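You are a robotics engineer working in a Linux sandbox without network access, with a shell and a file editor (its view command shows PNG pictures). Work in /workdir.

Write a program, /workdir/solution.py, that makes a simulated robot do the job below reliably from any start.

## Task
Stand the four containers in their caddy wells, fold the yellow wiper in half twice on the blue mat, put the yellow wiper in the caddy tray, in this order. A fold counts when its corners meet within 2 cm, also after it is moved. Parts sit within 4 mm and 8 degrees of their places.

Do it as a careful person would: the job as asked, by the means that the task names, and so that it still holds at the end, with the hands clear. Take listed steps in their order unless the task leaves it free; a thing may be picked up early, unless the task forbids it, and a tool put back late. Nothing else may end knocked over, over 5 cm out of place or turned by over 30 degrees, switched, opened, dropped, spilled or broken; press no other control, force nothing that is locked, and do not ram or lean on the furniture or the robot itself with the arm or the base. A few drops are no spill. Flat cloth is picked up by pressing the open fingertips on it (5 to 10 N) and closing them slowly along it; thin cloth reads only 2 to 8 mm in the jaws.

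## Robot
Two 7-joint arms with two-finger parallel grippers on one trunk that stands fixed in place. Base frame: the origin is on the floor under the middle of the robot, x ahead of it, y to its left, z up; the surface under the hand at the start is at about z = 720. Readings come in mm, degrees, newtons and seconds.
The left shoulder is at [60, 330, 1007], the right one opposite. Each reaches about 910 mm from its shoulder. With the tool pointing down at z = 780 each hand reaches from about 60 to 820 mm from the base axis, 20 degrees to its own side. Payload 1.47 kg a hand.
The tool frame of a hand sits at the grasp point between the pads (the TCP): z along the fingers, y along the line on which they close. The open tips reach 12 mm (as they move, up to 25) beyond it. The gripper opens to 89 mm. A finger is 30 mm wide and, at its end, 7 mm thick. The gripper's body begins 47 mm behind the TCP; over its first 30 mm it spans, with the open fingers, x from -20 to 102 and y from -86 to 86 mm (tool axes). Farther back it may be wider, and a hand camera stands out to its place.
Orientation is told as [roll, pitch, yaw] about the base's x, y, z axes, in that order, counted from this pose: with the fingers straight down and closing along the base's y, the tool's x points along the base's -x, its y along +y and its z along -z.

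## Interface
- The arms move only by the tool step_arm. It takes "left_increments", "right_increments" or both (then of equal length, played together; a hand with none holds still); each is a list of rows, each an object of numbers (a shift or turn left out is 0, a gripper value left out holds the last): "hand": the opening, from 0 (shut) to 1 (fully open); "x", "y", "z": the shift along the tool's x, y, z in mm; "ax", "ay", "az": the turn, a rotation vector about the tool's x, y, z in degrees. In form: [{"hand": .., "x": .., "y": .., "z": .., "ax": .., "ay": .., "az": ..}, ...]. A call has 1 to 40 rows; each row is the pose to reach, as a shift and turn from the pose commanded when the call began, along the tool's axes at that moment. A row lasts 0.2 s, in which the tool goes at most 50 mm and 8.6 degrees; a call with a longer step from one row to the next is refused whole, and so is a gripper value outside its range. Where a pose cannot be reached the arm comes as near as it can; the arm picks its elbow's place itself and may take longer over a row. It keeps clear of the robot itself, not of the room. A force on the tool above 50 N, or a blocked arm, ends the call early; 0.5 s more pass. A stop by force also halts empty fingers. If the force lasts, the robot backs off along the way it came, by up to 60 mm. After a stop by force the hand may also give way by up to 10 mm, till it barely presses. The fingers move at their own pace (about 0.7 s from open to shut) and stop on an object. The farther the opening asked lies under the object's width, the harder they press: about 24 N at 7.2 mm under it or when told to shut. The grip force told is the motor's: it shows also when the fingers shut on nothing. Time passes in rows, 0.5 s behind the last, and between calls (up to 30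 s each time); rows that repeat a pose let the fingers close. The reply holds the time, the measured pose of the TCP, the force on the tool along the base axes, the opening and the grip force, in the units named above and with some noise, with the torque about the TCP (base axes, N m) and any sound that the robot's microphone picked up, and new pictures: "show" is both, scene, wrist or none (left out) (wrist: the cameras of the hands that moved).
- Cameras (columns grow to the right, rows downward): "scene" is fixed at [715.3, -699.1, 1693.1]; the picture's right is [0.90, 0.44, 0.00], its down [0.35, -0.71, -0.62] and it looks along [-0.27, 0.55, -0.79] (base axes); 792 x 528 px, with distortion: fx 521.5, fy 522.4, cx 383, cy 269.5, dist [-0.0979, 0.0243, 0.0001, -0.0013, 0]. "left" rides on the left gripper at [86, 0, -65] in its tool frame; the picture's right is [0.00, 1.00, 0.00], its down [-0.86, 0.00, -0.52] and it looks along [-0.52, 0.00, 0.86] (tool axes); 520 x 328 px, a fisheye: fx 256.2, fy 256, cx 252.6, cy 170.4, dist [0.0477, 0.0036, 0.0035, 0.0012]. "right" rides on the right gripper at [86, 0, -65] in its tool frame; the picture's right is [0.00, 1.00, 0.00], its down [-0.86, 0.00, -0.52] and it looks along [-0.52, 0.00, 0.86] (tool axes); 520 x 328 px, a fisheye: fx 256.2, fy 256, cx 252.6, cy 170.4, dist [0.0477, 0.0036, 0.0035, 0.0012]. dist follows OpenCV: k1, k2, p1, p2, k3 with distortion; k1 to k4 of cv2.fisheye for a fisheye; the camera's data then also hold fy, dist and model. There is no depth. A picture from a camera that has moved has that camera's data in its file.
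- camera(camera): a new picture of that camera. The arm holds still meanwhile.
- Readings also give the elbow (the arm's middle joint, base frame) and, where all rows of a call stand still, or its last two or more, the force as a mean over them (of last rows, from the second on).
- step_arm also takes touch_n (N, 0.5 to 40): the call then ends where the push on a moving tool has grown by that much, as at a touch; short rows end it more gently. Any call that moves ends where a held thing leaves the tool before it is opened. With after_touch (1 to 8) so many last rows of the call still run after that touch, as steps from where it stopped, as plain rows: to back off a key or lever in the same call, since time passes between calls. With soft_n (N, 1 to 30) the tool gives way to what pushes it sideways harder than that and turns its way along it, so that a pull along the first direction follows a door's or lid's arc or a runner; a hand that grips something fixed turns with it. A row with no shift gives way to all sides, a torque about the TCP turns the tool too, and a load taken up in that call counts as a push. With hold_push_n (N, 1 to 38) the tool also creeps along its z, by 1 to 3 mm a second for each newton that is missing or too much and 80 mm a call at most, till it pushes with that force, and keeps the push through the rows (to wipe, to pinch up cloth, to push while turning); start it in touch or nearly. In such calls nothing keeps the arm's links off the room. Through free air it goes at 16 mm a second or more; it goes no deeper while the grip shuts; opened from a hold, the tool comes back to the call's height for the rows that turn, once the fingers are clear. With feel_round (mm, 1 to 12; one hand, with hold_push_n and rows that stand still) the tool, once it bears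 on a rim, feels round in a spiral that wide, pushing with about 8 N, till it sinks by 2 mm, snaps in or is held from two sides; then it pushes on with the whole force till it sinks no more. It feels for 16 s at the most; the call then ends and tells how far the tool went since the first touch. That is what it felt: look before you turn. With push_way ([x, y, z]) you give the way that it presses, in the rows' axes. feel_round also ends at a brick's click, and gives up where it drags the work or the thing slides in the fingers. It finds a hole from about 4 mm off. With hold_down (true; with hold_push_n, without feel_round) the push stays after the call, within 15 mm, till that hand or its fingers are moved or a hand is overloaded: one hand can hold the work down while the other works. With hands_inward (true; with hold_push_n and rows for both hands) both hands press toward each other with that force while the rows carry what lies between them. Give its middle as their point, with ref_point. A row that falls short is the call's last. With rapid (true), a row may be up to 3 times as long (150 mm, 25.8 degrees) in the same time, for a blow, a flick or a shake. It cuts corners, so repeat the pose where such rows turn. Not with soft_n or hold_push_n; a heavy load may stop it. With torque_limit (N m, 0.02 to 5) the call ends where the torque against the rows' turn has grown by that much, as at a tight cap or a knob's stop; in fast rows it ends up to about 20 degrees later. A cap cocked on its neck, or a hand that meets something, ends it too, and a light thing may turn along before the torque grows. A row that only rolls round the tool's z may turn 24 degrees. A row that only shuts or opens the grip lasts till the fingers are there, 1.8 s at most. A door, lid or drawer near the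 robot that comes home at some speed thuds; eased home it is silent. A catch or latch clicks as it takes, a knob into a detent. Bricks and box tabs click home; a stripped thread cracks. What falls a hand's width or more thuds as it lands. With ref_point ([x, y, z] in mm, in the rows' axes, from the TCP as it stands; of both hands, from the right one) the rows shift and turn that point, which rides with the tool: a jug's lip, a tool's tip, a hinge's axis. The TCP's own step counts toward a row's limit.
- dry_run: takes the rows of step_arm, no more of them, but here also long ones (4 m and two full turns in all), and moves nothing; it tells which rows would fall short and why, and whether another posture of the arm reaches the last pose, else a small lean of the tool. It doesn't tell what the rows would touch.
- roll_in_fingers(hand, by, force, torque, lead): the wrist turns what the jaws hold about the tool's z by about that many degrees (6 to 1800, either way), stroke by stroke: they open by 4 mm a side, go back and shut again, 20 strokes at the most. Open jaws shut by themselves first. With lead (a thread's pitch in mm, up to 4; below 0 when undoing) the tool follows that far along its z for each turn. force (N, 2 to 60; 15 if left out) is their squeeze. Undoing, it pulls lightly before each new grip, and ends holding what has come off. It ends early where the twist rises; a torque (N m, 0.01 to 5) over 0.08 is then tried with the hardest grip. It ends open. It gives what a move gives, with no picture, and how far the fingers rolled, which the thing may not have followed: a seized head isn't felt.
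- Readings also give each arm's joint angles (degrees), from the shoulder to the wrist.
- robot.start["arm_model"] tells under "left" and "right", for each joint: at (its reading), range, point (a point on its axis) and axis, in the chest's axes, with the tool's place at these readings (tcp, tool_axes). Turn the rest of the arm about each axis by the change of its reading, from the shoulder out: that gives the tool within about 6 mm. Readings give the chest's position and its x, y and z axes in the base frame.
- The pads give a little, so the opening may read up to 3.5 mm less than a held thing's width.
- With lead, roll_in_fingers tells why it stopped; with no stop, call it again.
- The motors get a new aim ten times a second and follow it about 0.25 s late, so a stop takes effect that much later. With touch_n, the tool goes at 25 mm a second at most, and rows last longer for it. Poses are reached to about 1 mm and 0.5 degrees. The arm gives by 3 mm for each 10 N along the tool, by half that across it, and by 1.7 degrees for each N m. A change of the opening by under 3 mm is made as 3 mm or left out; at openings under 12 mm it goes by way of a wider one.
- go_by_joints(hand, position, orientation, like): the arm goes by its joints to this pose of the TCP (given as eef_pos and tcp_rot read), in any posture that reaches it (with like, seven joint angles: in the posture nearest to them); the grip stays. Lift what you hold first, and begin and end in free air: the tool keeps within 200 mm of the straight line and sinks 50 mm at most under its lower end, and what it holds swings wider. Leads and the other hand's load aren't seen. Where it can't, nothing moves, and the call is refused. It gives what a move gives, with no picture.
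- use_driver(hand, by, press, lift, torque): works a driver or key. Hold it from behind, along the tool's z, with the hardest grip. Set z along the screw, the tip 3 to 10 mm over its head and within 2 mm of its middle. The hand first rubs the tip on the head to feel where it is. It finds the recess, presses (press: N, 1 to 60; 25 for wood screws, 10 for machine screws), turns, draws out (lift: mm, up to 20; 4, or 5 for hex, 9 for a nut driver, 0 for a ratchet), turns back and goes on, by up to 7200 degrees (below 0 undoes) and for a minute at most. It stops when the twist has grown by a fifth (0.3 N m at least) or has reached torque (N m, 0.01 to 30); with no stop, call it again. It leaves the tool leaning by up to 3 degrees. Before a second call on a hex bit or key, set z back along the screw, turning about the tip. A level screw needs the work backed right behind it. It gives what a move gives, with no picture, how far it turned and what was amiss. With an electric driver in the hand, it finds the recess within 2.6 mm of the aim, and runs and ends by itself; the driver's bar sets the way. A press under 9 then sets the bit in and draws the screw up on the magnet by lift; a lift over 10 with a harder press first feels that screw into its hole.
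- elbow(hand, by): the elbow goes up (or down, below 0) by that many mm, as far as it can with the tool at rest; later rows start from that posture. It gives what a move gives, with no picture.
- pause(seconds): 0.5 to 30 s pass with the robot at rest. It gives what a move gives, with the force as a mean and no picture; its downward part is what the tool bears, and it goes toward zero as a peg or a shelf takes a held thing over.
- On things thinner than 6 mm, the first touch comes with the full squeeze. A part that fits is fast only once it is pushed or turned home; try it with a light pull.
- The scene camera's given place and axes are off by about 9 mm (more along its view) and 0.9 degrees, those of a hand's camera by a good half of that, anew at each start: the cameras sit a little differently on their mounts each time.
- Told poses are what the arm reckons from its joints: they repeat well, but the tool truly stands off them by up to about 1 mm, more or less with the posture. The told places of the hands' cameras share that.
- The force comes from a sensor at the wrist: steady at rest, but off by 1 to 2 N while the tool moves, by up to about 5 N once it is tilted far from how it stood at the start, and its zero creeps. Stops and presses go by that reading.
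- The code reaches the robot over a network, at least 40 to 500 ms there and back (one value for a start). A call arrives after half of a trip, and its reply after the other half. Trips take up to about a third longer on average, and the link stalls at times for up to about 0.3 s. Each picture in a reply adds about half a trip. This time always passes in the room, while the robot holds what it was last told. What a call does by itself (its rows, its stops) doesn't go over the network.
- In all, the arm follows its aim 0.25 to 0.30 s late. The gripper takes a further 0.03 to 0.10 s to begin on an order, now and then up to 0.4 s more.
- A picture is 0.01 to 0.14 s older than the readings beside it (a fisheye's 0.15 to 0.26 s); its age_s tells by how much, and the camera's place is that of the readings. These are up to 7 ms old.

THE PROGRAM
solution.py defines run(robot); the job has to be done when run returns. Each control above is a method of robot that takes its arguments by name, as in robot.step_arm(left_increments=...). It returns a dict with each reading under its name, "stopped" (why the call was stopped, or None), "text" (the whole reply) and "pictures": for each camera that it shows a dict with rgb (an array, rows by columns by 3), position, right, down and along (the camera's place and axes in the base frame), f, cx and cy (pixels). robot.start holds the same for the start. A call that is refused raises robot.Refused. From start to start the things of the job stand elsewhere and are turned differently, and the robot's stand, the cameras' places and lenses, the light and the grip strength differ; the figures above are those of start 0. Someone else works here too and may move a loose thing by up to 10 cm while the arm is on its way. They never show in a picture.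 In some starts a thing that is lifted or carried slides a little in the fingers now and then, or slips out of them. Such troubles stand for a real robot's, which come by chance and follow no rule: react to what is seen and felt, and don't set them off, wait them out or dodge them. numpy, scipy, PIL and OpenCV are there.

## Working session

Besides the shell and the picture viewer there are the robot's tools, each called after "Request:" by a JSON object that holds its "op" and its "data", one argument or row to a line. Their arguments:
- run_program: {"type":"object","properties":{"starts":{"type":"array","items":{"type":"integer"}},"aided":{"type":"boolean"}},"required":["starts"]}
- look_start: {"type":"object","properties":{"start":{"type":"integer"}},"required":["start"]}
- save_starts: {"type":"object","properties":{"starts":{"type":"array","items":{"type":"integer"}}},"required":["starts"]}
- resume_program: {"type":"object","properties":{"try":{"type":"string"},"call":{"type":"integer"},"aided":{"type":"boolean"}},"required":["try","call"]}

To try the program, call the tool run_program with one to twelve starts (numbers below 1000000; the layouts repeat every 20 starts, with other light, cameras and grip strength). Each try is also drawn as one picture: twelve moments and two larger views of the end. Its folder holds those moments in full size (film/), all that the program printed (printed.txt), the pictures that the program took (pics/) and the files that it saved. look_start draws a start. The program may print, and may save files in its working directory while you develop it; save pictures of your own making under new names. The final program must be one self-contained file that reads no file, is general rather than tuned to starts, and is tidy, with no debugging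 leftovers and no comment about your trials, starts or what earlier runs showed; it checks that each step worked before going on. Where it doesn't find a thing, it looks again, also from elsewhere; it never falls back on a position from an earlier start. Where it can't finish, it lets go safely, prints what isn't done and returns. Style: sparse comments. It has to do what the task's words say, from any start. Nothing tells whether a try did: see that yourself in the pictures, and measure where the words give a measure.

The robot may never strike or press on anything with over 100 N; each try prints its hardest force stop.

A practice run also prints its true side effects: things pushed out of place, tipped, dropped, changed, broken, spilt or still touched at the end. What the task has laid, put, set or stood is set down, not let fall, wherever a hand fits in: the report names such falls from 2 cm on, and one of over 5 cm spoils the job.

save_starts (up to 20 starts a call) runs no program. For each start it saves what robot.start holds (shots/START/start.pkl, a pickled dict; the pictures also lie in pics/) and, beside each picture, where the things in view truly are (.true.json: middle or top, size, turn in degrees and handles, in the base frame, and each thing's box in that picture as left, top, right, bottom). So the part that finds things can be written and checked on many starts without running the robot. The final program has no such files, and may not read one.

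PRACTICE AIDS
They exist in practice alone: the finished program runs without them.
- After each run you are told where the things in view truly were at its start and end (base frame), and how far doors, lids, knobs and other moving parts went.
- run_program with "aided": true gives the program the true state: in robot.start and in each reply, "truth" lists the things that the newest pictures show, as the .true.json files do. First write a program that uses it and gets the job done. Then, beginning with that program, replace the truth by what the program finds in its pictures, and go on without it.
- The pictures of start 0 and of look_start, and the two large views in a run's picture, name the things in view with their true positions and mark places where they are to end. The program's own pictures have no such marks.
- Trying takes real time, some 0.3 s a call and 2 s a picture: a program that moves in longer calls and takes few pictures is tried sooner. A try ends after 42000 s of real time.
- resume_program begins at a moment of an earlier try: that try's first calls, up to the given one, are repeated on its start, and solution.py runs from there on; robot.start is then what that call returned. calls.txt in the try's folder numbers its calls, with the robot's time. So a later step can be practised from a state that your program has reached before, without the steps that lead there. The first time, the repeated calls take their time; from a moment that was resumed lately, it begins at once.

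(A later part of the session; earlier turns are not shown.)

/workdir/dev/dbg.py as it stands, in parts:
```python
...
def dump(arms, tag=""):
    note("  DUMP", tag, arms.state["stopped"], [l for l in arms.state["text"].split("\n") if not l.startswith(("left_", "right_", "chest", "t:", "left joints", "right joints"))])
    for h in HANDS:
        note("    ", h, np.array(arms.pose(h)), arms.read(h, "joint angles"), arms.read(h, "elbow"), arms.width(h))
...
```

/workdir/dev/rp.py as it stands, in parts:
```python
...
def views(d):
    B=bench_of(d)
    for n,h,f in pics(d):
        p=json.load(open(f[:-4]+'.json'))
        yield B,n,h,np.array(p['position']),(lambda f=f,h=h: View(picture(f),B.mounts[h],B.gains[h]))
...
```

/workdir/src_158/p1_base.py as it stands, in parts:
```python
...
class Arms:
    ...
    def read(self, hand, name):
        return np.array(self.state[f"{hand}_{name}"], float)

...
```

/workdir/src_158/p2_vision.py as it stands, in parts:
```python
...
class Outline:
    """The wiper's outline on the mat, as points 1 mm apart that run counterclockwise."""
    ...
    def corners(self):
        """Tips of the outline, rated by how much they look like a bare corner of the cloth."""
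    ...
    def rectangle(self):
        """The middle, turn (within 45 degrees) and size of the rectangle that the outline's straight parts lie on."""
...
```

Request:
{"op": "run_program", "data": {
  "starts": [300,302,306,307,309,310,311,312,313,315,316,318]
}}

```text
start 300: the program ran to its end; ended at 4317 s after 2040 calls; force stops 0; side effects: none; picture: runs/158_start300/film.png
truly, at the start (base frame, mm): rinse bottle middle [641.0, 405.0, 790.0], turned -30.0 degrees; swab canister middle [596.0, 254.0, 773.0], turned 19.0 degrees; duster can middle [476.0, 356.0, 782.0], turned 165.0 degrees; lens fluid vial middle [564.0, 187.0, 764.0], turned -22.0 degrees; yellow wiper middle [467.0, 45.0, 735.0], its own corners [[489.0, 86.0, 721.0], [565.0, 67.0, 740.0], [402.0, -49.0, 721.0], [407.0, 104.0, 721.0]], 30% lying open; blue mat top [480.0, 20.0, 720.0], turned -90.0 degrees; caddy tray top [420.0, -290.0, 724.0], turned -90.0 degrees; wipe-down caddy middle [456.0, -290.0, 737.0], turned -90.0 degrees
truly, at the end (base frame, mm): rinse bottle middle [560.0, -208.0, 794.0], turned -51.0 degrees; swab canister middle [559.0, -388.0, 777.0], turned 20.0 degrees; duster can middle [560.0, -328.0, 786.0], turned 166.0 degrees; lens fluid vial middle [560.0, -271.0, 768.0], turned 28.0 degrees; yellow wiper middle [415.0, -288.0, 731.0], its own corners [[365.0, -202.0, 734.0], [377.0, -205.0, 737.0], [367.0, -200.0, 727.0], [365.0, -202.0, 728.0]], 25% lying open; blue mat top [480.0, 20.0, 720.0], turned -90.0 degrees; caddy tray top [420.0, -290.0, 724.0], turned -90.0 degrees; wipe-down caddy middle [456.0, -290.0, 737.0], turned -90.0 degrees
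Taking the wiper anew, since the wiper cannot be taken where it lies.
On the mat, the corners lie 28 mm apart.
Folding again, since the corners do not meet.
Trying again, since the first fold is uneven.
Taking the wiper anew, since the wiper lies in a bundle.
On the mat, the corners lie 11 mm apart.
In the tray, the corners lie 18 mm apart.
Folding again, since the corners do not meet.
On the mat, the corners lie 22 mm apart.
Folding again, since the corners do not meet.
Taking the wiper anew, since the wiper cannot be taken where it lies.
Taking the wiper anew, since a pleat does not come out.
Taking the wiper anew, since the wiper lies in a bundle.
Taking the wiper anew, since the wiper cannot be taken where it lies.
Taking the wiper anew, since the wiper cannot be taken where it lies.
Taking the wiper anew, since the wiper lies in a bundle.
On the mat, the corners lie 15 mm apart.
In the tray, the corners lie 13 mm apart.
Done.

start 302: the program ran to its end; ended at 1965 s after 975 calls; force stops 0; side effects: none; picture: runs/158_start302/film.png
truly, at the start (base frame, mm): rinse bottle middle [534.0, 233.0, 790.0], turned 167.0 degrees; swab canister middle [510.0, 351.0, 773.0], turned 172.0 degrees; duster can middle [476.0, 4.0, 782.0], turned 101.0 degrees; lens fluid vial middle [697.0, 252.0, 764.0], turned -51.0 degrees; yellow wiper middle [505.0, -146.0, 736.0], its own corners [[585.0, -83.0, 721.0], [602.0, -179.0, 734.0], [393.0, -183.0, 721.0], [498.0, -63.0, 721.0]], 31% lying open; blue mat top [530.0, -130.0, 720.0], turned -90.0 degrees; caddy tray top [470.0, -440.0, 724.0], turned -90.0 degrees; wipe-down caddy middle [506.0, -440.0, 737.0], turned -90.0 degrees
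truly, at the end (base frame, mm): rinse bottle middle [610.0, -361.0, 794.0], turned 170.0 degrees; swab canister middle [608.0, -539.0, 777.0], turned 170.0 degrees; duster can middle [609.0, -479.0, 786.0], turned 161.0 degrees; lens fluid vial middle [609.0, -422.0, 768.0], turned 129.0 degrees; yellow wiper middle [462.0, -442.0, 730.0], its own corners [[420.0, -356.0, 736.0], [414.0, -356.0, 734.0], [413.0, -355.0, 728.0], [417.0, -356.0, 725.0]], 24% lying open; blue mat top [530.0, -130.0, 720.0], turned -90.0 degrees; caddy tray top [469.0, -441.0, 724.0], turned -90.0 degrees; wipe-down caddy middle [505.0, -441.0, 737.0], turned -90.0 degrees
Looking for the duster can again, since a move ended early (stopped in row 5 (right hand): the held thing left the tool; the commanded pose is now the measured one).
Taking the wiper anew, since the wiper lies in a bundle.
Taking the wiper anew, since a pleat does not come out.
Taking the wiper anew, since the wiper lies in a bundle.
On the mat, a corner is turned in.
Folding again, since the corners do not meet.
Taking the wiper anew, since the wiper cannot be taken where it lies.
Taking the wiper anew, since a pleat does not come out.
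On the mat, the corners lie 14 mm apart.
In the tray, the corners lie 14 mm apart.
Done.

start 306: the program ran to its end; ended at 845 s after 388 calls; force stops 0; side effects: none; picture: runs/158_start306/film.png
truly, at the start (base frame, mm): rinse bottle middle [402.0, 107.0, 790.0], turned -30.0 degrees; swab canister middle [481.0, 242.0, 773.0], turned 169.0 degrees; duster can middle [234.0, 170.0, 782.0], turned 155.0 degrees; lens fluid vial middle [296.0, 182.0, 764.0], turned -133.0 degrees; yellow wiper middle [373.0, -86.0, 734.0], its own corners [[412.0, -49.0, 721.0], [462.0, -110.0, 733.0], [278.0, -150.0, 721.0], [330.0, -8.0, 721.0]], 30% lying open; blue mat top [430.0, -80.0, 720.0], turned -90.0 degrees; caddy tray top [370.0, -390.0, 724.0], turned -90.0 degrees; wipe-down caddy middle [406.0, -390.0, 737.0], turned -90.0 degrees; laser line leaflet middle [741.0, -100.0, 853.0], turned 90.0 degrees
truly, at the end (base frame, mm): rinse bottle middle [510.0, -308.0, 794.0], turned -29.0 degrees; swab canister middle [510.0, -486.0, 777.0], turned 170.0 degrees; duster can middle [510.0, -427.0, 786.0], turned -165.0 degrees; lens fluid vial middle [510.0, -369.0, 768.0], turned 49.0 degrees; yellow wiper middle [375.0, -384.0, 729.0], its own corners [[330.0, -295.0, 730.0], [327.0, -296.0, 731.0], [337.0, -295.0, 732.0], [331.0, -295.0, 725.0]], 26% lying open; blue mat top [430.0, -80.0, 720.0], turned -90.0 degrees; caddy tray top [370.0, -390.0, 724.0], turned -90.0 degrees; wipe-down caddy middle [406.0, -390.0, 737.0], turned -90.0 degrees
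On the mat, the corners lie 32 mm apart.
Folding again, since the corners do not meet.
On the mat, the corners lie 17 mm apart.
In the tray, the corners lie 13 mm apart.
Done.

start 307: the program ran to its end; ended at 4751 s after 2114 calls; force stops 0; side effects: none; picture: runs/158_start307/film.png
truly, at the start (base frame, mm): rinse bottle middle [607.0, 231.0, 790.0], turned -11.0 degrees; swab canister middle [372.0, 426.0, 773.0], turned -63.0 degrees; duster can middle [385.0, 156.0, 782.0], turned -163.0 degrees; lens fluid vial middle [570.0, 149.0, 764.0], turned 13.0 degrees; yellow wiper middle [453.0, -56.0, 735.0], its own corners [[494.0, -26.0, 721.0], [547.0, -91.0, 743.0], [344.0, -120.0, 721.0], [435.0, 29.0, 721.0]], 31% lying open; blue mat top [480.0, -30.0, 720.0], turned -90.0 degrees; caddy tray top [420.0, -340.0, 724.0], turned -90.0 degrees; wipe-down caddy middle [456.0, -340.0, 737.0], turned -90.0 degrees; laser line leaflet middle [791.0, -50.0, 853.0], turned 90.0 degrees
truly, at the end (base frame, mm): rinse bottle middle [561.0, -258.0, 794.0], turned -10.0 degrees; swab canister middle [560.0, -437.0, 777.0], turned -63.0 degrees; duster can middle [560.0, -377.0, 786.0], turned -163.0 degrees; lens fluid vial middle [559.0, -321.0, 768.0], turned 2.0 degrees; yellow wiper middle [410.0, -342.0, 731.0], its own corners [[354.0, -258.0, 733.0], [365.0, -276.0, 727.0], [355.0, -255.0, 725.0], [368.0, -261.0, 735.0]], 24% lying open; blue mat top [480.0, -30.0, 720.0], turned -90.0 degrees; caddy tray top [419.0, -340.0, 724.0], turned -90.0 degrees; wipe-down caddy middle [455.0, -340.0, 737.0], turned -90.0 degrees
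Taking the wiper anew, since the wiper lies in a bundle.
Folding again, since the corners do not meet.
Taking the wiper anew, since the wiper lies in a bundle.
Taking the wiper anew, since a pleat does not come out.
Taking the wiper anew, since a pleat does not come out.
On the mat, the corners lie 19 mm apart.
In the tray, the corners lie 33 mm apart.
Folding again, since the corners do not meet.
Taking the wiper anew, since a pleat does not come out.
Taking the wiper anew, since a pleat does not come out.
Folding again, since the corners do not meet.
Taking the wiper anew, since the wiper lies in a bundle.
Taking the wiper anew, since the wiper cannot be taken where it lies.
Taking the wiper anew, since the wiper lies in a bundle.
On the mat, the corners lie 18 mm apart.
In the tray, the corners lie 16 mm apart.
Done.

start 309: the program ran to its end; ended at 6433 s after 2911 calls; force stops 0; side effects: none; picture: runs/158_start309/film.png
truly, at the start (base frame, mm): rinse bottle middle [328.0, 243.0, 790.0], turned 29.0 degrees; swab canister middle [602.0, 323.0, 773.0], turned 162.0 degrees; duster can middle [406.0, 232.0, 782.0], turned -95.0 degrees; lens fluid vial middle [314.0, 409.0, 764.0], turned 160.0 degrees; yellow wiper middle [424.0, 18.0, 734.0], its own corners [[455.0, 95.0, 721.0], [523.0, 17.0, 737.0], [347.0, -81.0, 721.0], [370.0, 85.0, 721.0]], 31% lying open; blue mat top [480.0, 20.0, 720.0], turned -90.0 degrees; caddy tray top [420.0, -290.0, 724.0], turned -90.0 degrees; wipe-down caddy middle [456.0, -290.0, 737.0], turned -90.0 degrees; laser line leaflet middle [791.0, 0.0, 853.0], turned 90.0 degrees
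truly, at the end (base frame, mm): rinse bottle middle [560.0, -209.0, 794.0], turned 29.0 degrees; swab canister middle [559.0, -387.0, 777.0], turned 161.0 degrees; duster can middle [559.0, -327.0, 786.0], turned -34.0 degrees; lens fluid vial middle [558.0, -271.0, 768.0], turned -21.0 degrees; yellow wiper middle [510.0, 101.0, 724.0], its own corners [[376.0, 256.0, 722.0], [369.0, -39.0, 728.0], [607.0, -48.0, 749.0], [611.0, 230.0, 738.0]], 81% lying open; blue mat top [480.0, 20.0, 720.0], turned -90.0 degrees; caddy tray top [419.0, -291.0, 724.0], turned -90.0 degrees; wipe-down caddy middle [455.0, -291.0, 737.0], turned -90.0 degrees
Taking the wiper anew, since the wiper lies in a bundle.
Taking the wiper anew, since a move ended early (stopped in row 13 (left hand): the held thing left the tool; the commanded pose is now the measured one).
Taking the wiper anew, since a pleat does not come out.
Taking the wiper anew, since the wiper cannot be taken where it lies.
On the mat, the corners lie 40 mm apart.
Folding again, since the corners do not meet.
Taking the wiper anew, since a pleat does not come out.
On the mat, a corner is turned in.
Folding again, since the corners do not meet.
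Taking the wiper anew, since the wiper cannot be taken where it lies.
On the mat, the corners lie 36 mm apart.
Folding again, since the corners do not meet.
Taking the wiper anew, since the wiper cannot be taken where it lies.
Taking the wiper anew, since a pleat does not come out.
Trying again, since the first fold is uneven.
On the mat, the corners lie 27 mm apart.
Folding again, since the corners do not meet.
On the mat, the corners lie 23 mm apart.
Folding again, since the corners do not meet.
On the mat, a corner is turned in.
Folding again, since the corners do not meet.
On the mat, the corners lie 37 mm apart.
Folding again, since the corners do not meet.
Trying again, since the wiper does not lie flat.
Not done: the wiper does not lie folded in the tray.

start 310: the program ran to its end; ended at 6459 s after 2881 calls; force stops 0; side effects: none; picture: runs/158_start310/film.png
truly, at the start (base frame, mm): rinse bottle middle [489.0, 323.0, 790.0], turned 167.0 degrees; swab canister middle [549.0, 109.0, 773.0], turned 19.0 degrees; duster can middle [368.0, 360.0, 782.0], turned -30.0 degrees; lens fluid vial middle [503.0, 161.0, 764.0], turned -130.0 degrees; yellow wiper middle [430.0, -32.0, 737.0], its own corners [[449.0, 29.0, 721.0], [531.0, -13.0, 735.0], [369.0, -139.0, 721.0], [372.0, 30.0, 721.0]], 30% lying open; blue mat top [480.0, -30.0, 720.0], turned -90.0 degrees; caddy tray top [420.0, -340.0, 724.0], turned -90.0 degrees; laser line leaflet middle [791.0, -50.0, 853.0], turned 90.0 degrees; wipe-down caddy middle [456.0, -340.0, 737.0], turned -90.0 degrees; slide mount middle [941.0, -330.0, 756.0], turned 180.0 degrees
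truly, at the end (base frame, mm): rinse bottle middle [561.0, -258.0, 794.0], turned 167.0 degrees; swab canister middle [560.0, -437.0, 777.0], turned 18.0 degrees; duster can middle [560.0, -378.0, 786.0], turned -30.0 degrees; lens fluid vial middle [560.0, -322.0, 768.0], turned -130.0 degrees; yellow wiper middle [579.0, 236.0, 726.0], its own corners [[404.0, 242.0, 745.0], [568.0, 296.0, 724.0], [641.0, 118.0, 727.0], [577.0, 310.0, 722.0]], 51% lying open; blue mat top [480.0, -30.0, 720.0], turned -90.0 degrees; caddy tray top [420.0, -340.0, 724.0], turned -90.0 degrees; wipe-down caddy middle [456.0, -341.0, 737.0], turned -90.0 degrees
On the mat, the corners lie 13 mm apart.
In the tray, the corners lie 19 mm apart.
Folding again, since the corners do not meet.
Taking the wiper anew, since a move ended early (out of reach).
On the mat, the corners lie 24 mm apart.
Folding again, since the corners do not meet.
Taking the wiper anew, since a pleat does not come out.
Taking the wiper anew, since a pleat does not come out.
Taking the wiper anew, since a pleat does not come out.
On the mat, the corners lie 27 mm apart.
Folding again, since the corners do not meet.
Taking the wiper anew, since the wiper lies in a bundle.
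Taking the wiper anew, since the wiper lies in a bundle.
Taking the wiper anew, since the wiper lies in a bundle.
Taking the wiper anew, since the wiper lies in a bundle.
Taking the wiper anew, since the wiper lies in a bundle.
Taking the wiper anew, since the wiper lies in a bundle.
Taking the wiper anew, since the wiper lies in a bundle.
Taking the wiper anew, since the wiper cannot be taken where it lies.
Taking the wiper anew, since the wiper cannot be taken where it lies.
Trying again, since the first fold is uneven.
On the mat, the corners lie 27 mm apart.
Folding again, since the corners do not meet.
Taking the wiper anew, since a pleat does not come out.
On the mat, the corners lie 34 mm apart.
Folding again, since the corners do not meet.
Trying again, since the wiper does not lie flat.
Not done: the wiper does not lie folded in the tray.

start 311: the program ran to its end; ended at 3303 s after 1334 calls; force stops 0; side effects: none; picture: runs/158_start311/film.png
truly, at the start (base frame, mm): rinse bottle middle [325.0, 71.0, 790.0], turned 104.0 degrees; swab canister middle [535.0, 246.0, 773.0], turned 48.0 degrees; duster can middle [408.0, 229.0, 782.0], turned 72.0 degrees; lens fluid vial middle [556.0, 65.0, 764.0], turned -154.0 degrees; yellow wiper middle [420.0, -60.0, 735.0], its own corners [[440.0, -10.0, 721.0], [520.0, -27.0, 735.0], [356.0, -165.0, 721.0], [357.0, 6.0, 721.0]], 31% lying open; blue mat top [430.0, -80.0, 720.0], turned -90.0 degrees; caddy tray top [370.0, -390.0, 724.0], turned -90.0 degrees; wipe-down caddy middle [406.0, -390.0, 737.0], turned -90.0 degrees; laser line leaflet middle [741.0, -100.0, 853.0], turned 90.0 degrees
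truly, at the end (base frame, mm): rinse bottle middle [510.0, -307.0, 794.0], turned 101.0 degrees; swab canister middle [510.0, -486.0, 777.0], turned 48.0 degrees; duster can middle [510.0, -427.0, 786.0], turned 73.0 degrees; lens fluid vial middle [510.0, -370.0, 768.0], turned -154.0 degrees; yellow wiper middle [365.0, -400.0, 733.0], its own corners [[308.0, -322.0, 734.0], [312.0, -320.0, 725.0], [312.0, -320.0, 737.0], [309.0, -323.0, 735.0]], 24% lying open; blue mat top [430.0, -80.0, 720.0], turned -90.0 degrees; caddy tray top [370.0, -390.0, 724.0], turned -90.0 degrees; wipe-down caddy middle [406.0, -390.0, 737.0], turned -90.0 degrees
On the mat, the corners lie 37 mm apart.
Folding again, since the corners do not meet.
Folding again, since the corners do not meet.
Taking the wiper anew, since the wiper lies in a bundle.
Taking the wiper anew, since a pleat does not come out.
On the mat, a corner is turned in.
Folding again, since the corners do not meet.
On the mat, the corners lie 17 mm apart.
In the tray, the corners lie 14 mm apart.
Done.

start 312: the program ran to its end; ended at 5660 s after 2555 calls; force stops 0; side effects: none; picture: runs/158_start312/film.png
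truly, at the start (base frame, mm): rinse bottle middle [627.0, 77.0, 790.0], turned -165.0 degrees; swab canister middle [665.0, 244.0, 773.0], turned -160.0 degrees; duster can middle [514.0, 211.0, 782.0], turned -150.0 degrees; lens fluid vial middle [526.0, 380.0, 764.0], turned -162.0 degrees; yellow wiper middle [501.0, -25.0, 735.0], its own corners [[545.0, 47.0, 721.0], [588.0, -50.0, 729.0], [402.0, -99.0, 722.0], [487.0, 52.0, 722.0]], 29% lying open; blue mat top [580.0, -80.0, 720.0], turned -90.0 degrees; caddy tray top [520.0, -390.0, 724.0], turned -90.0 degrees; wipe-down caddy middle [556.0, -390.0, 737.0], turned -90.0 degrees; laser line leaflet middle [891.0, -100.0, 853.0], turned 90.0 degrees
truly, at the end (base frame, mm): rinse bottle middle [662.0, -310.0, 794.0], turned -166.0 degrees; swab canister middle [659.0, -487.0, 777.0], turned -161.0 degrees; duster can middle [661.0, -428.0, 786.0], turned -149.0 degrees; lens fluid vial middle [661.0, -372.0, 768.0], turned 13.0 degrees; yellow wiper middle [517.0, -397.0, 732.0], its own corners [[469.0, -317.0, 739.0], [471.0, -317.0, 733.0], [459.0, -311.0, 727.0], [468.0, -309.0, 730.0]], 24% lying open; blue mat top [580.0, -80.0, 720.0], turned -90.0 degrees; caddy tray top [520.0, -391.0, 724.0], turned -90.0 degrees; wipe-down caddy middle [556.0, -391.0, 737.0], turned -90.0 degrees
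Taking the wiper anew, since the wiper lies in a bundle.
On the mat, the corners lie 14 mm apart.
In the tray, a corner is turned in.
Folding again, since the corners do not meet.
Taking the wiper anew, since the wiper cannot be taken where it lies.
Taking the wiper anew, since the wiper lies in a bundle.
Taking the wiper anew, since the wiper lies in a bundle.
Taking the wiper anew, since the wiper cannot be taken where it lies.
Taking the wiper anew, since the wiper lies in a bundle.
Trying again, since the first fold is uneven.
On the mat, the corners lie 29 mm apart.
Folding again, since the corners do not meet.
Folding again, since the corners do not meet.
On the mat, a corner is turned in.
Folding again, since the corners do not meet.
On the mat, the corners lie 22 mm apart.
Folding again, since the corners do not meet.
Taking the wiper anew, since the wiper cannot be taken where it lies.
Folding again, since the corners do not meet.
Taking the wiper anew, since the wiper cannot be taken where it lies.
Taking the wiper anew, since the wiper cannot be taken where it lies.
Taking the wiper anew, since the wiper cannot be taken where it lies.
Taking the wiper anew, since the wiper lies in a bundle.
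On the mat, the corners lie 14 mm apart.
In the tray, the corners lie 17 mm apart.
Done.

start 313: the program ran to its end; ended at 558 s after 280 calls; force stops 0; side effects: none; picture: runs/158_start313/film.png
truly, at the start (base frame, mm): rinse bottle middle [541.0, 324.0, 790.0], turned 76.0 degrees; swab canister middle [665.0, 438.0, 773.0], turned 163.0 degrees; duster can middle [573.0, 107.0, 782.0], turned 47.0 degrees; lens fluid vial middle [525.0, 190.0, 764.0], turned 122.0 degrees; yellow wiper middle [642.0, -35.0, 736.0], its own corners [[656.0, 39.0, 721.0], [734.0, -16.0, 743.0], [582.0, -142.0, 721.0], [589.0, 25.0, 721.0]], 29% lying open; blue mat top [630.0, -30.0, 720.0], turned -90.0 degrees; caddy tray top [570.0, -340.0, 724.0], turned -90.0 degrees; wipe-down caddy middle [606.0, -340.0, 737.0], turned -90.0 degrees
truly, at the end (base frame, mm): rinse bottle middle [710.0, -258.0, 794.0], turned 76.0 degrees; swab canister middle [710.0, -437.0, 777.0], turned 163.0 degrees; duster can middle [710.0, -377.0, 786.0], turned 47.0 degrees; lens fluid vial middle [711.0, -321.0, 768.0], turned 122.0 degrees; yellow wiper middle [571.0, -333.0, 730.0], its own corners [[523.0, -247.0, 725.0], [524.0, -251.0, 734.0], [517.0, -252.0, 728.0], [519.0, -248.0, 727.0]], 25% lying open; blue mat top [630.0, -30.0, 720.0], turned -90.0 degrees; caddy tray top [570.0, -340.0, 724.0], turned -90.0 degrees; wipe-down caddy middle [606.0, -340.0, 737.0], turned -90.0 degrees
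On the mat, the corners lie 16 mm apart.
In the tray, the corners lie 12 mm apart.
Done.

start 315: the program ran to its end; ended at 6416 s after 2953 calls; force stops 0; side effects: none; picture: runs/158_start315/film.png
truly, at the start (base frame, mm): rinse bottle middle [551.0, 261.0, 790.0], turned 93.0 degrees; swab canister middle [402.0, 114.0, 773.0], turned -44.0 degrees; duster can middle [542.0, 188.0, 782.0], turned -153.0 degrees; lens fluid vial middle [307.0, 248.0, 764.0], turned 148.0 degrees; yellow wiper middle [467.0, -33.0, 734.0], its own corners [[512.0, 5.0, 721.0], [570.0, -52.0, 736.0], [359.0, -89.0, 722.0], [457.0, 53.0, 721.0]], 31% lying open; blue mat top [480.0, -30.0, 720.0], turned -90.0 degrees; caddy tray top [420.0, -340.0, 724.0], turned -90.0 degrees; wipe-down caddy middle [456.0, -340.0, 737.0], turned -90.0 degrees; laser line leaflet middle [791.0, -50.0, 853.0], turned 90.0 degrees
truly, at the end (base frame, mm): rinse bottle middle [559.0, -256.0, 794.0], turned -173.0 degrees; swab canister middle [560.0, -435.0, 777.0], turned 15.0 degrees; duster can middle [559.0, -376.0, 786.0], turned -152.0 degrees; lens fluid vial middle [560.0, -319.0, 768.0], turned 149.0 degrees; yellow wiper middle [516.0, 53.0, 724.0], its own corners [[622.0, 193.0, 733.0], [394.0, 209.0, 721.0], [360.0, -82.0, 725.0], [652.0, -83.0, 730.0]], 86% lying open; blue mat top [480.0, -30.0, 720.0], turned -90.0 degrees; caddy tray top [420.0, -340.0, 724.0], turned -90.0 degrees; wipe-down caddy middle [456.0, -339.0, 737.0], turned -90.0 degrees
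Looking for the rinse bottle again, since a move ended early (stopped in row 7 (right hand): the held thing left the tool; the commanded pose is now the measured one).
Taking the wiper anew, since the wiper lies in a bundle.
Taking the wiper anew, since the wiper cannot be taken where it lies.
Folding again, since the corners do not meet.
On the mat, the corners lie 26 mm apart.
Folding again, since the corners do not meet.
Taking the wiper anew, since the wiper lies in a bundle.
On the mat, a corner is turned in.
Folding again, since the corners do not meet.
Taking the wiper anew, since the wiper lies in a bundle.
On the mat, the corners lie 21 mm apart.
Folding again, since the corners do not meet.
Taking the wiper anew, since the wiper lies in a bundle.
Taking the wiper anew, since the wiper lies in a bundle.
Taking the wiper anew, since the wiper lies in a bundle.
Taking the wiper anew, since a move ended early (out of reach).
On the mat, a corner is turned in.
Folding again, since the corners do not meet.
On the mat, the corners lie 18 mm apart.
Folding again, since the corners do not meet.
On the mat, the corners lie 17 mm apart.
In the tray, the corners lie 24 mm apart.
Folding again, since the corners do not meet.
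Taking the wiper anew, since a pleat does not come out.
On the mat, a corner is turned in.
Folding again, since the corners do not meet.
On the mat, the corners lie 38 mm apart.
Folding again, since the corners do not meet.
Trying again, since the wiper does not lie flat.
Not done: the wiper does not lie folded in the tray.

start 316: the program ran to its end; ended at 699 s after 328 calls; force stops 0; side effects: none; picture: runs/158_start316/film.png
truly, at the start (base frame, mm): rinse bottle middle [340.0, 244.0, 790.0], turned -40.0 degrees; swab canister middle [326.0, 451.0, 773.0], turned 107.0 degrees; duster can middle [446.0, 393.0, 782.0], turned -52.0 degrees; lens fluid vial middle [314.0, 178.0, 764.0], turned -99.0 degrees; yellow wiper middle [390.0, 19.0, 735.0], its own corners [[428.0, 70.0, 721.0], [482.0, 17.0, 740.0], [315.0, -55.0, 721.0], [341.0, 88.0, 721.0]], 29% lying open; blue mat top [430.0, 20.0, 720.0], turned -90.0 degrees; caddy tray top [370.0, -290.0, 724.0], turned -90.0 degrees; wipe-down caddy middle [406.0, -290.0, 737.0], turned -90.0 degrees; laser line leaflet middle [741.0, 0.0, 853.0], turned 90.0 degrees
truly, at the end (base frame, mm): rinse bottle middle [510.0, -208.0, 794.0], turned -40.0 degrees; swab canister middle [510.0, -387.0, 777.0], turned 107.0 degrees; duster can middle [510.0, -326.0, 786.0], turned -54.0 degrees; lens fluid vial middle [511.0, -271.0, 768.0], turned -107.0 degrees; yellow wiper middle [371.0, -296.0, 733.0], its own corners [[324.0, -203.0, 732.0], [318.0, -217.0, 729.0], [317.0, -218.0, 733.0], [327.0, -218.0, 731.0]], 24% lying open; blue mat top [430.0, 20.0, 720.0], turned -90.0 degrees; caddy tray top [370.0, -290.0, 724.0], turned -90.0 degrees; wipe-down caddy middle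 [406.0, -290.0, 737.0], turned -90.0 degrees
On the mat, the corners lie 8 mm apart.
In the tray, the corners lie 17 mm apart.
Done.

start 318: the program ran to its end; ended at 491 s after 236 calls; force stops 0; side effects: none; picture: runs/158_start318/film.png
truly, at the start (base frame, mm): rinse bottle middle [529.0, 176.0, 790.0], turned 44.0 degrees; swab canister middle [480.0, 388.0, 773.0], turned -3.0 degrees; duster can middle [272.0, 334.0, 782.0], turned -44.0 degrees; lens fluid vial middle [305.0, 150.0, 764.0], turned 95.0 degrees; yellow wiper middle [376.0, -117.0, 736.0], its own corners [[411.0, -73.0, 721.0], [469.0, -144.0, 736.0], [277.0, -194.0, 721.0], [353.0, -42.0, 721.0]], 29% lying open; blue mat top [430.0, -80.0, 720.0], turned -90.0 degrees; caddy tray top [370.0, -390.0, 724.0], turned -90.0 degrees; wipe-down caddy middle [406.0, -390.0, 737.0], turned -90.0 degrees; laser line leaflet middle [741.0, -100.0, 853.0], turned 90.0 degrees
truly, at the end (base frame, mm): rinse bottle middle [511.0, -307.0, 794.0], turned 103.0 degrees; swab canister middle [511.0, -486.0, 777.0], turned -4.0 degrees; duster can middle [275.0, 335.0, 782.0], turned -41.0 degrees; lens fluid vial middle [511.0, -371.0, 768.0], turned 98.0 degrees; yellow wiper middle [376.0, -117.0, 736.0], its own corners [[411.0, -73.0, 721.0], [469.0, -144.0, 736.0], [277.0, -194.0, 721.0], [353.0, -42.0, 721.0]], 29% lying open; blue mat top [430.0, -80.0, 720.0], turned -90.0 degrees; caddy tray top [370.0, -390.0, 724.0], turned -90.0 degrees; wipe-down caddy middle [406.0, -390.0, 737.0], turned -90.0 degrees
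Looking for the rinse bottle again, since a move ended early (stopped in row 5 (right hand): the held thing left the tool; the commanded pose is now the measured one).
Looking for the duster can again, since the duster can slipped.
Looking for the duster can again, since the duster can is not where it was seen.
Looking for the duster can again, since the duster can is not where it was seen.
Looking for the duster can again, since the duster can is not where it was seen.
Looking for the duster can again, since the duster can is not where it was seen.
Looking for the duster can again, since the duster can is not where it was seen.
Looking for the duster can again, since the duster can is not where it was seen.
Looking for the duster can again, since the duster can is not where it was seen.
Looking for the duster can again, since the duster can is not where it was seen.
Looking for the duster can again, since the duster can is not where it was seen.
Looking for the duster can again, since the duster can is not where it was seen.
Looking for the duster can again, since the duster can is not where it was seen.
Looking for the duster can again, since the duster can is not where it was seen.
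Looking for the duster can again, since the duster can is not where it was seen.
Looking for the duster can again, since the duster can is not where it was seen.
Looking for the duster can again, since the duster can is not where it was seen.
Not done: the duster can does not stand in its well; the wiper does not lie folded in the tray.
```

```bash
cd /workdir; nproc; head -5 runs/158_start309/calls.txt; ls runs/158_start309/pics | wc -l; ls runs/158_start309/pics | sort -n | sed -n 100,130p | tr '\n' ' '; cat runs/158_start309/pics/$(ls runs/158_start309/pics | grep json | sort -n | sed -n 60p)
```

```text
2
1 5.4 s step_arm
2 9.2 s go_by_joints
3 11.7 s step_arm
4 11.9 s camera
5 12.2 s camera
498
222_left.png 229_left.json 229_left.png 250_left.json 250_left.png 255_left.json 255_left.png 264_right.json 264_right.png 266_right.json 266_right.png 279_right.json 279_right.png 282_right.json 282_right.png 299_right.json 299_right.png 328_left.json 328_left.png 332_left.json 332_left.png 353_right.json 353_right.png 358_right.json 358_right.png 384_left.json 384_left.png 390_left.json 390_left.png 413_right.json 413_right.png {"position": [434.8, 189.5, 1120.1], "right": [0.0016, -1.0, -0.0007], "down": [-0.978, -0.0017, 0.2082], "along": [-0.2082, 0.0004, -0.978], "f": 256.2, "cx": 252.6, "cy": 170.4, "fy": 256.0, "dist": [0.0477, 0.0036, 0.0035, 0.0012], "model": "fisheye", "age_s": 0.223}
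```

```bash
cd /workdir; cat > dev/w1.py <<'E'
exec(open('/workdir/dev/rp.py').read())
# table of fold cycles from the pictures of clean runs
out=[]
for d in sorted(sum((glob.glob('/workdir/runs/%s*'%r) for r in sys.argv[1:]),[])):
    if d.endswith('318'): continue
    calls=[l.split() for l in open(d+'/calls.txt')]; cams=[(int(c[0]),float(c[1])) for c in calls if c[3]=='camera']
    V=list(views(d)); print(d[-12:],len(V),len(cams),file=sys.stderr)
    seq=[]
    for i,(B,n,h,pos,get) in enumerate(V):
        if pos[2]<1050 or cams[min(i,len(cams)-1)][1]<100: seq.append(None); continue
        v=get(); c=pos[:2]+[40,0]
        try: O=Outline(v,c,B.middle-205)
        except Exception: seq.append(None); continue
        m,t,s=O.rectangle()
        seq.append(dict(d=d,i=i,n=n,h=h,call=cams[min(i,len(cams)-1)],c=c,mid=m,turn=t,size=s,area=O.mask.sum(),pts=O.points,bulk=O.depth.max(),corners=[tuple(k) for k in O.corners()]))
    pickle.dump(seq,open(d+'/seq.pkl','wb'))
E
time (python3 dev/w1.py 158_start30 151_start20 & python3 dev/w1.py 158_start31 151_start21; wait)
```

```text
151_start212 242 242
151_start200 1027 1027
151_start213 109 109
151_start214 71 71
151_start217 70 70
151_start219 161 161
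158_start310 247 247
151_start201 53 53
151_start202 249 249
158_start311 130 130
151_start203 141 141
158_start312 243 243
151_start204 83 83
151_start205 62 62
151_start208 80 80
158_start300 214 214
158_start313 61 61
158_start315 270 270
158_start302 127 127
158_start306 65 65
158_start316 65 65
158_start307 177 177
158_start309 246 246

real	2m18.219s
user	3m34.499s
sys	0m28.405s
```

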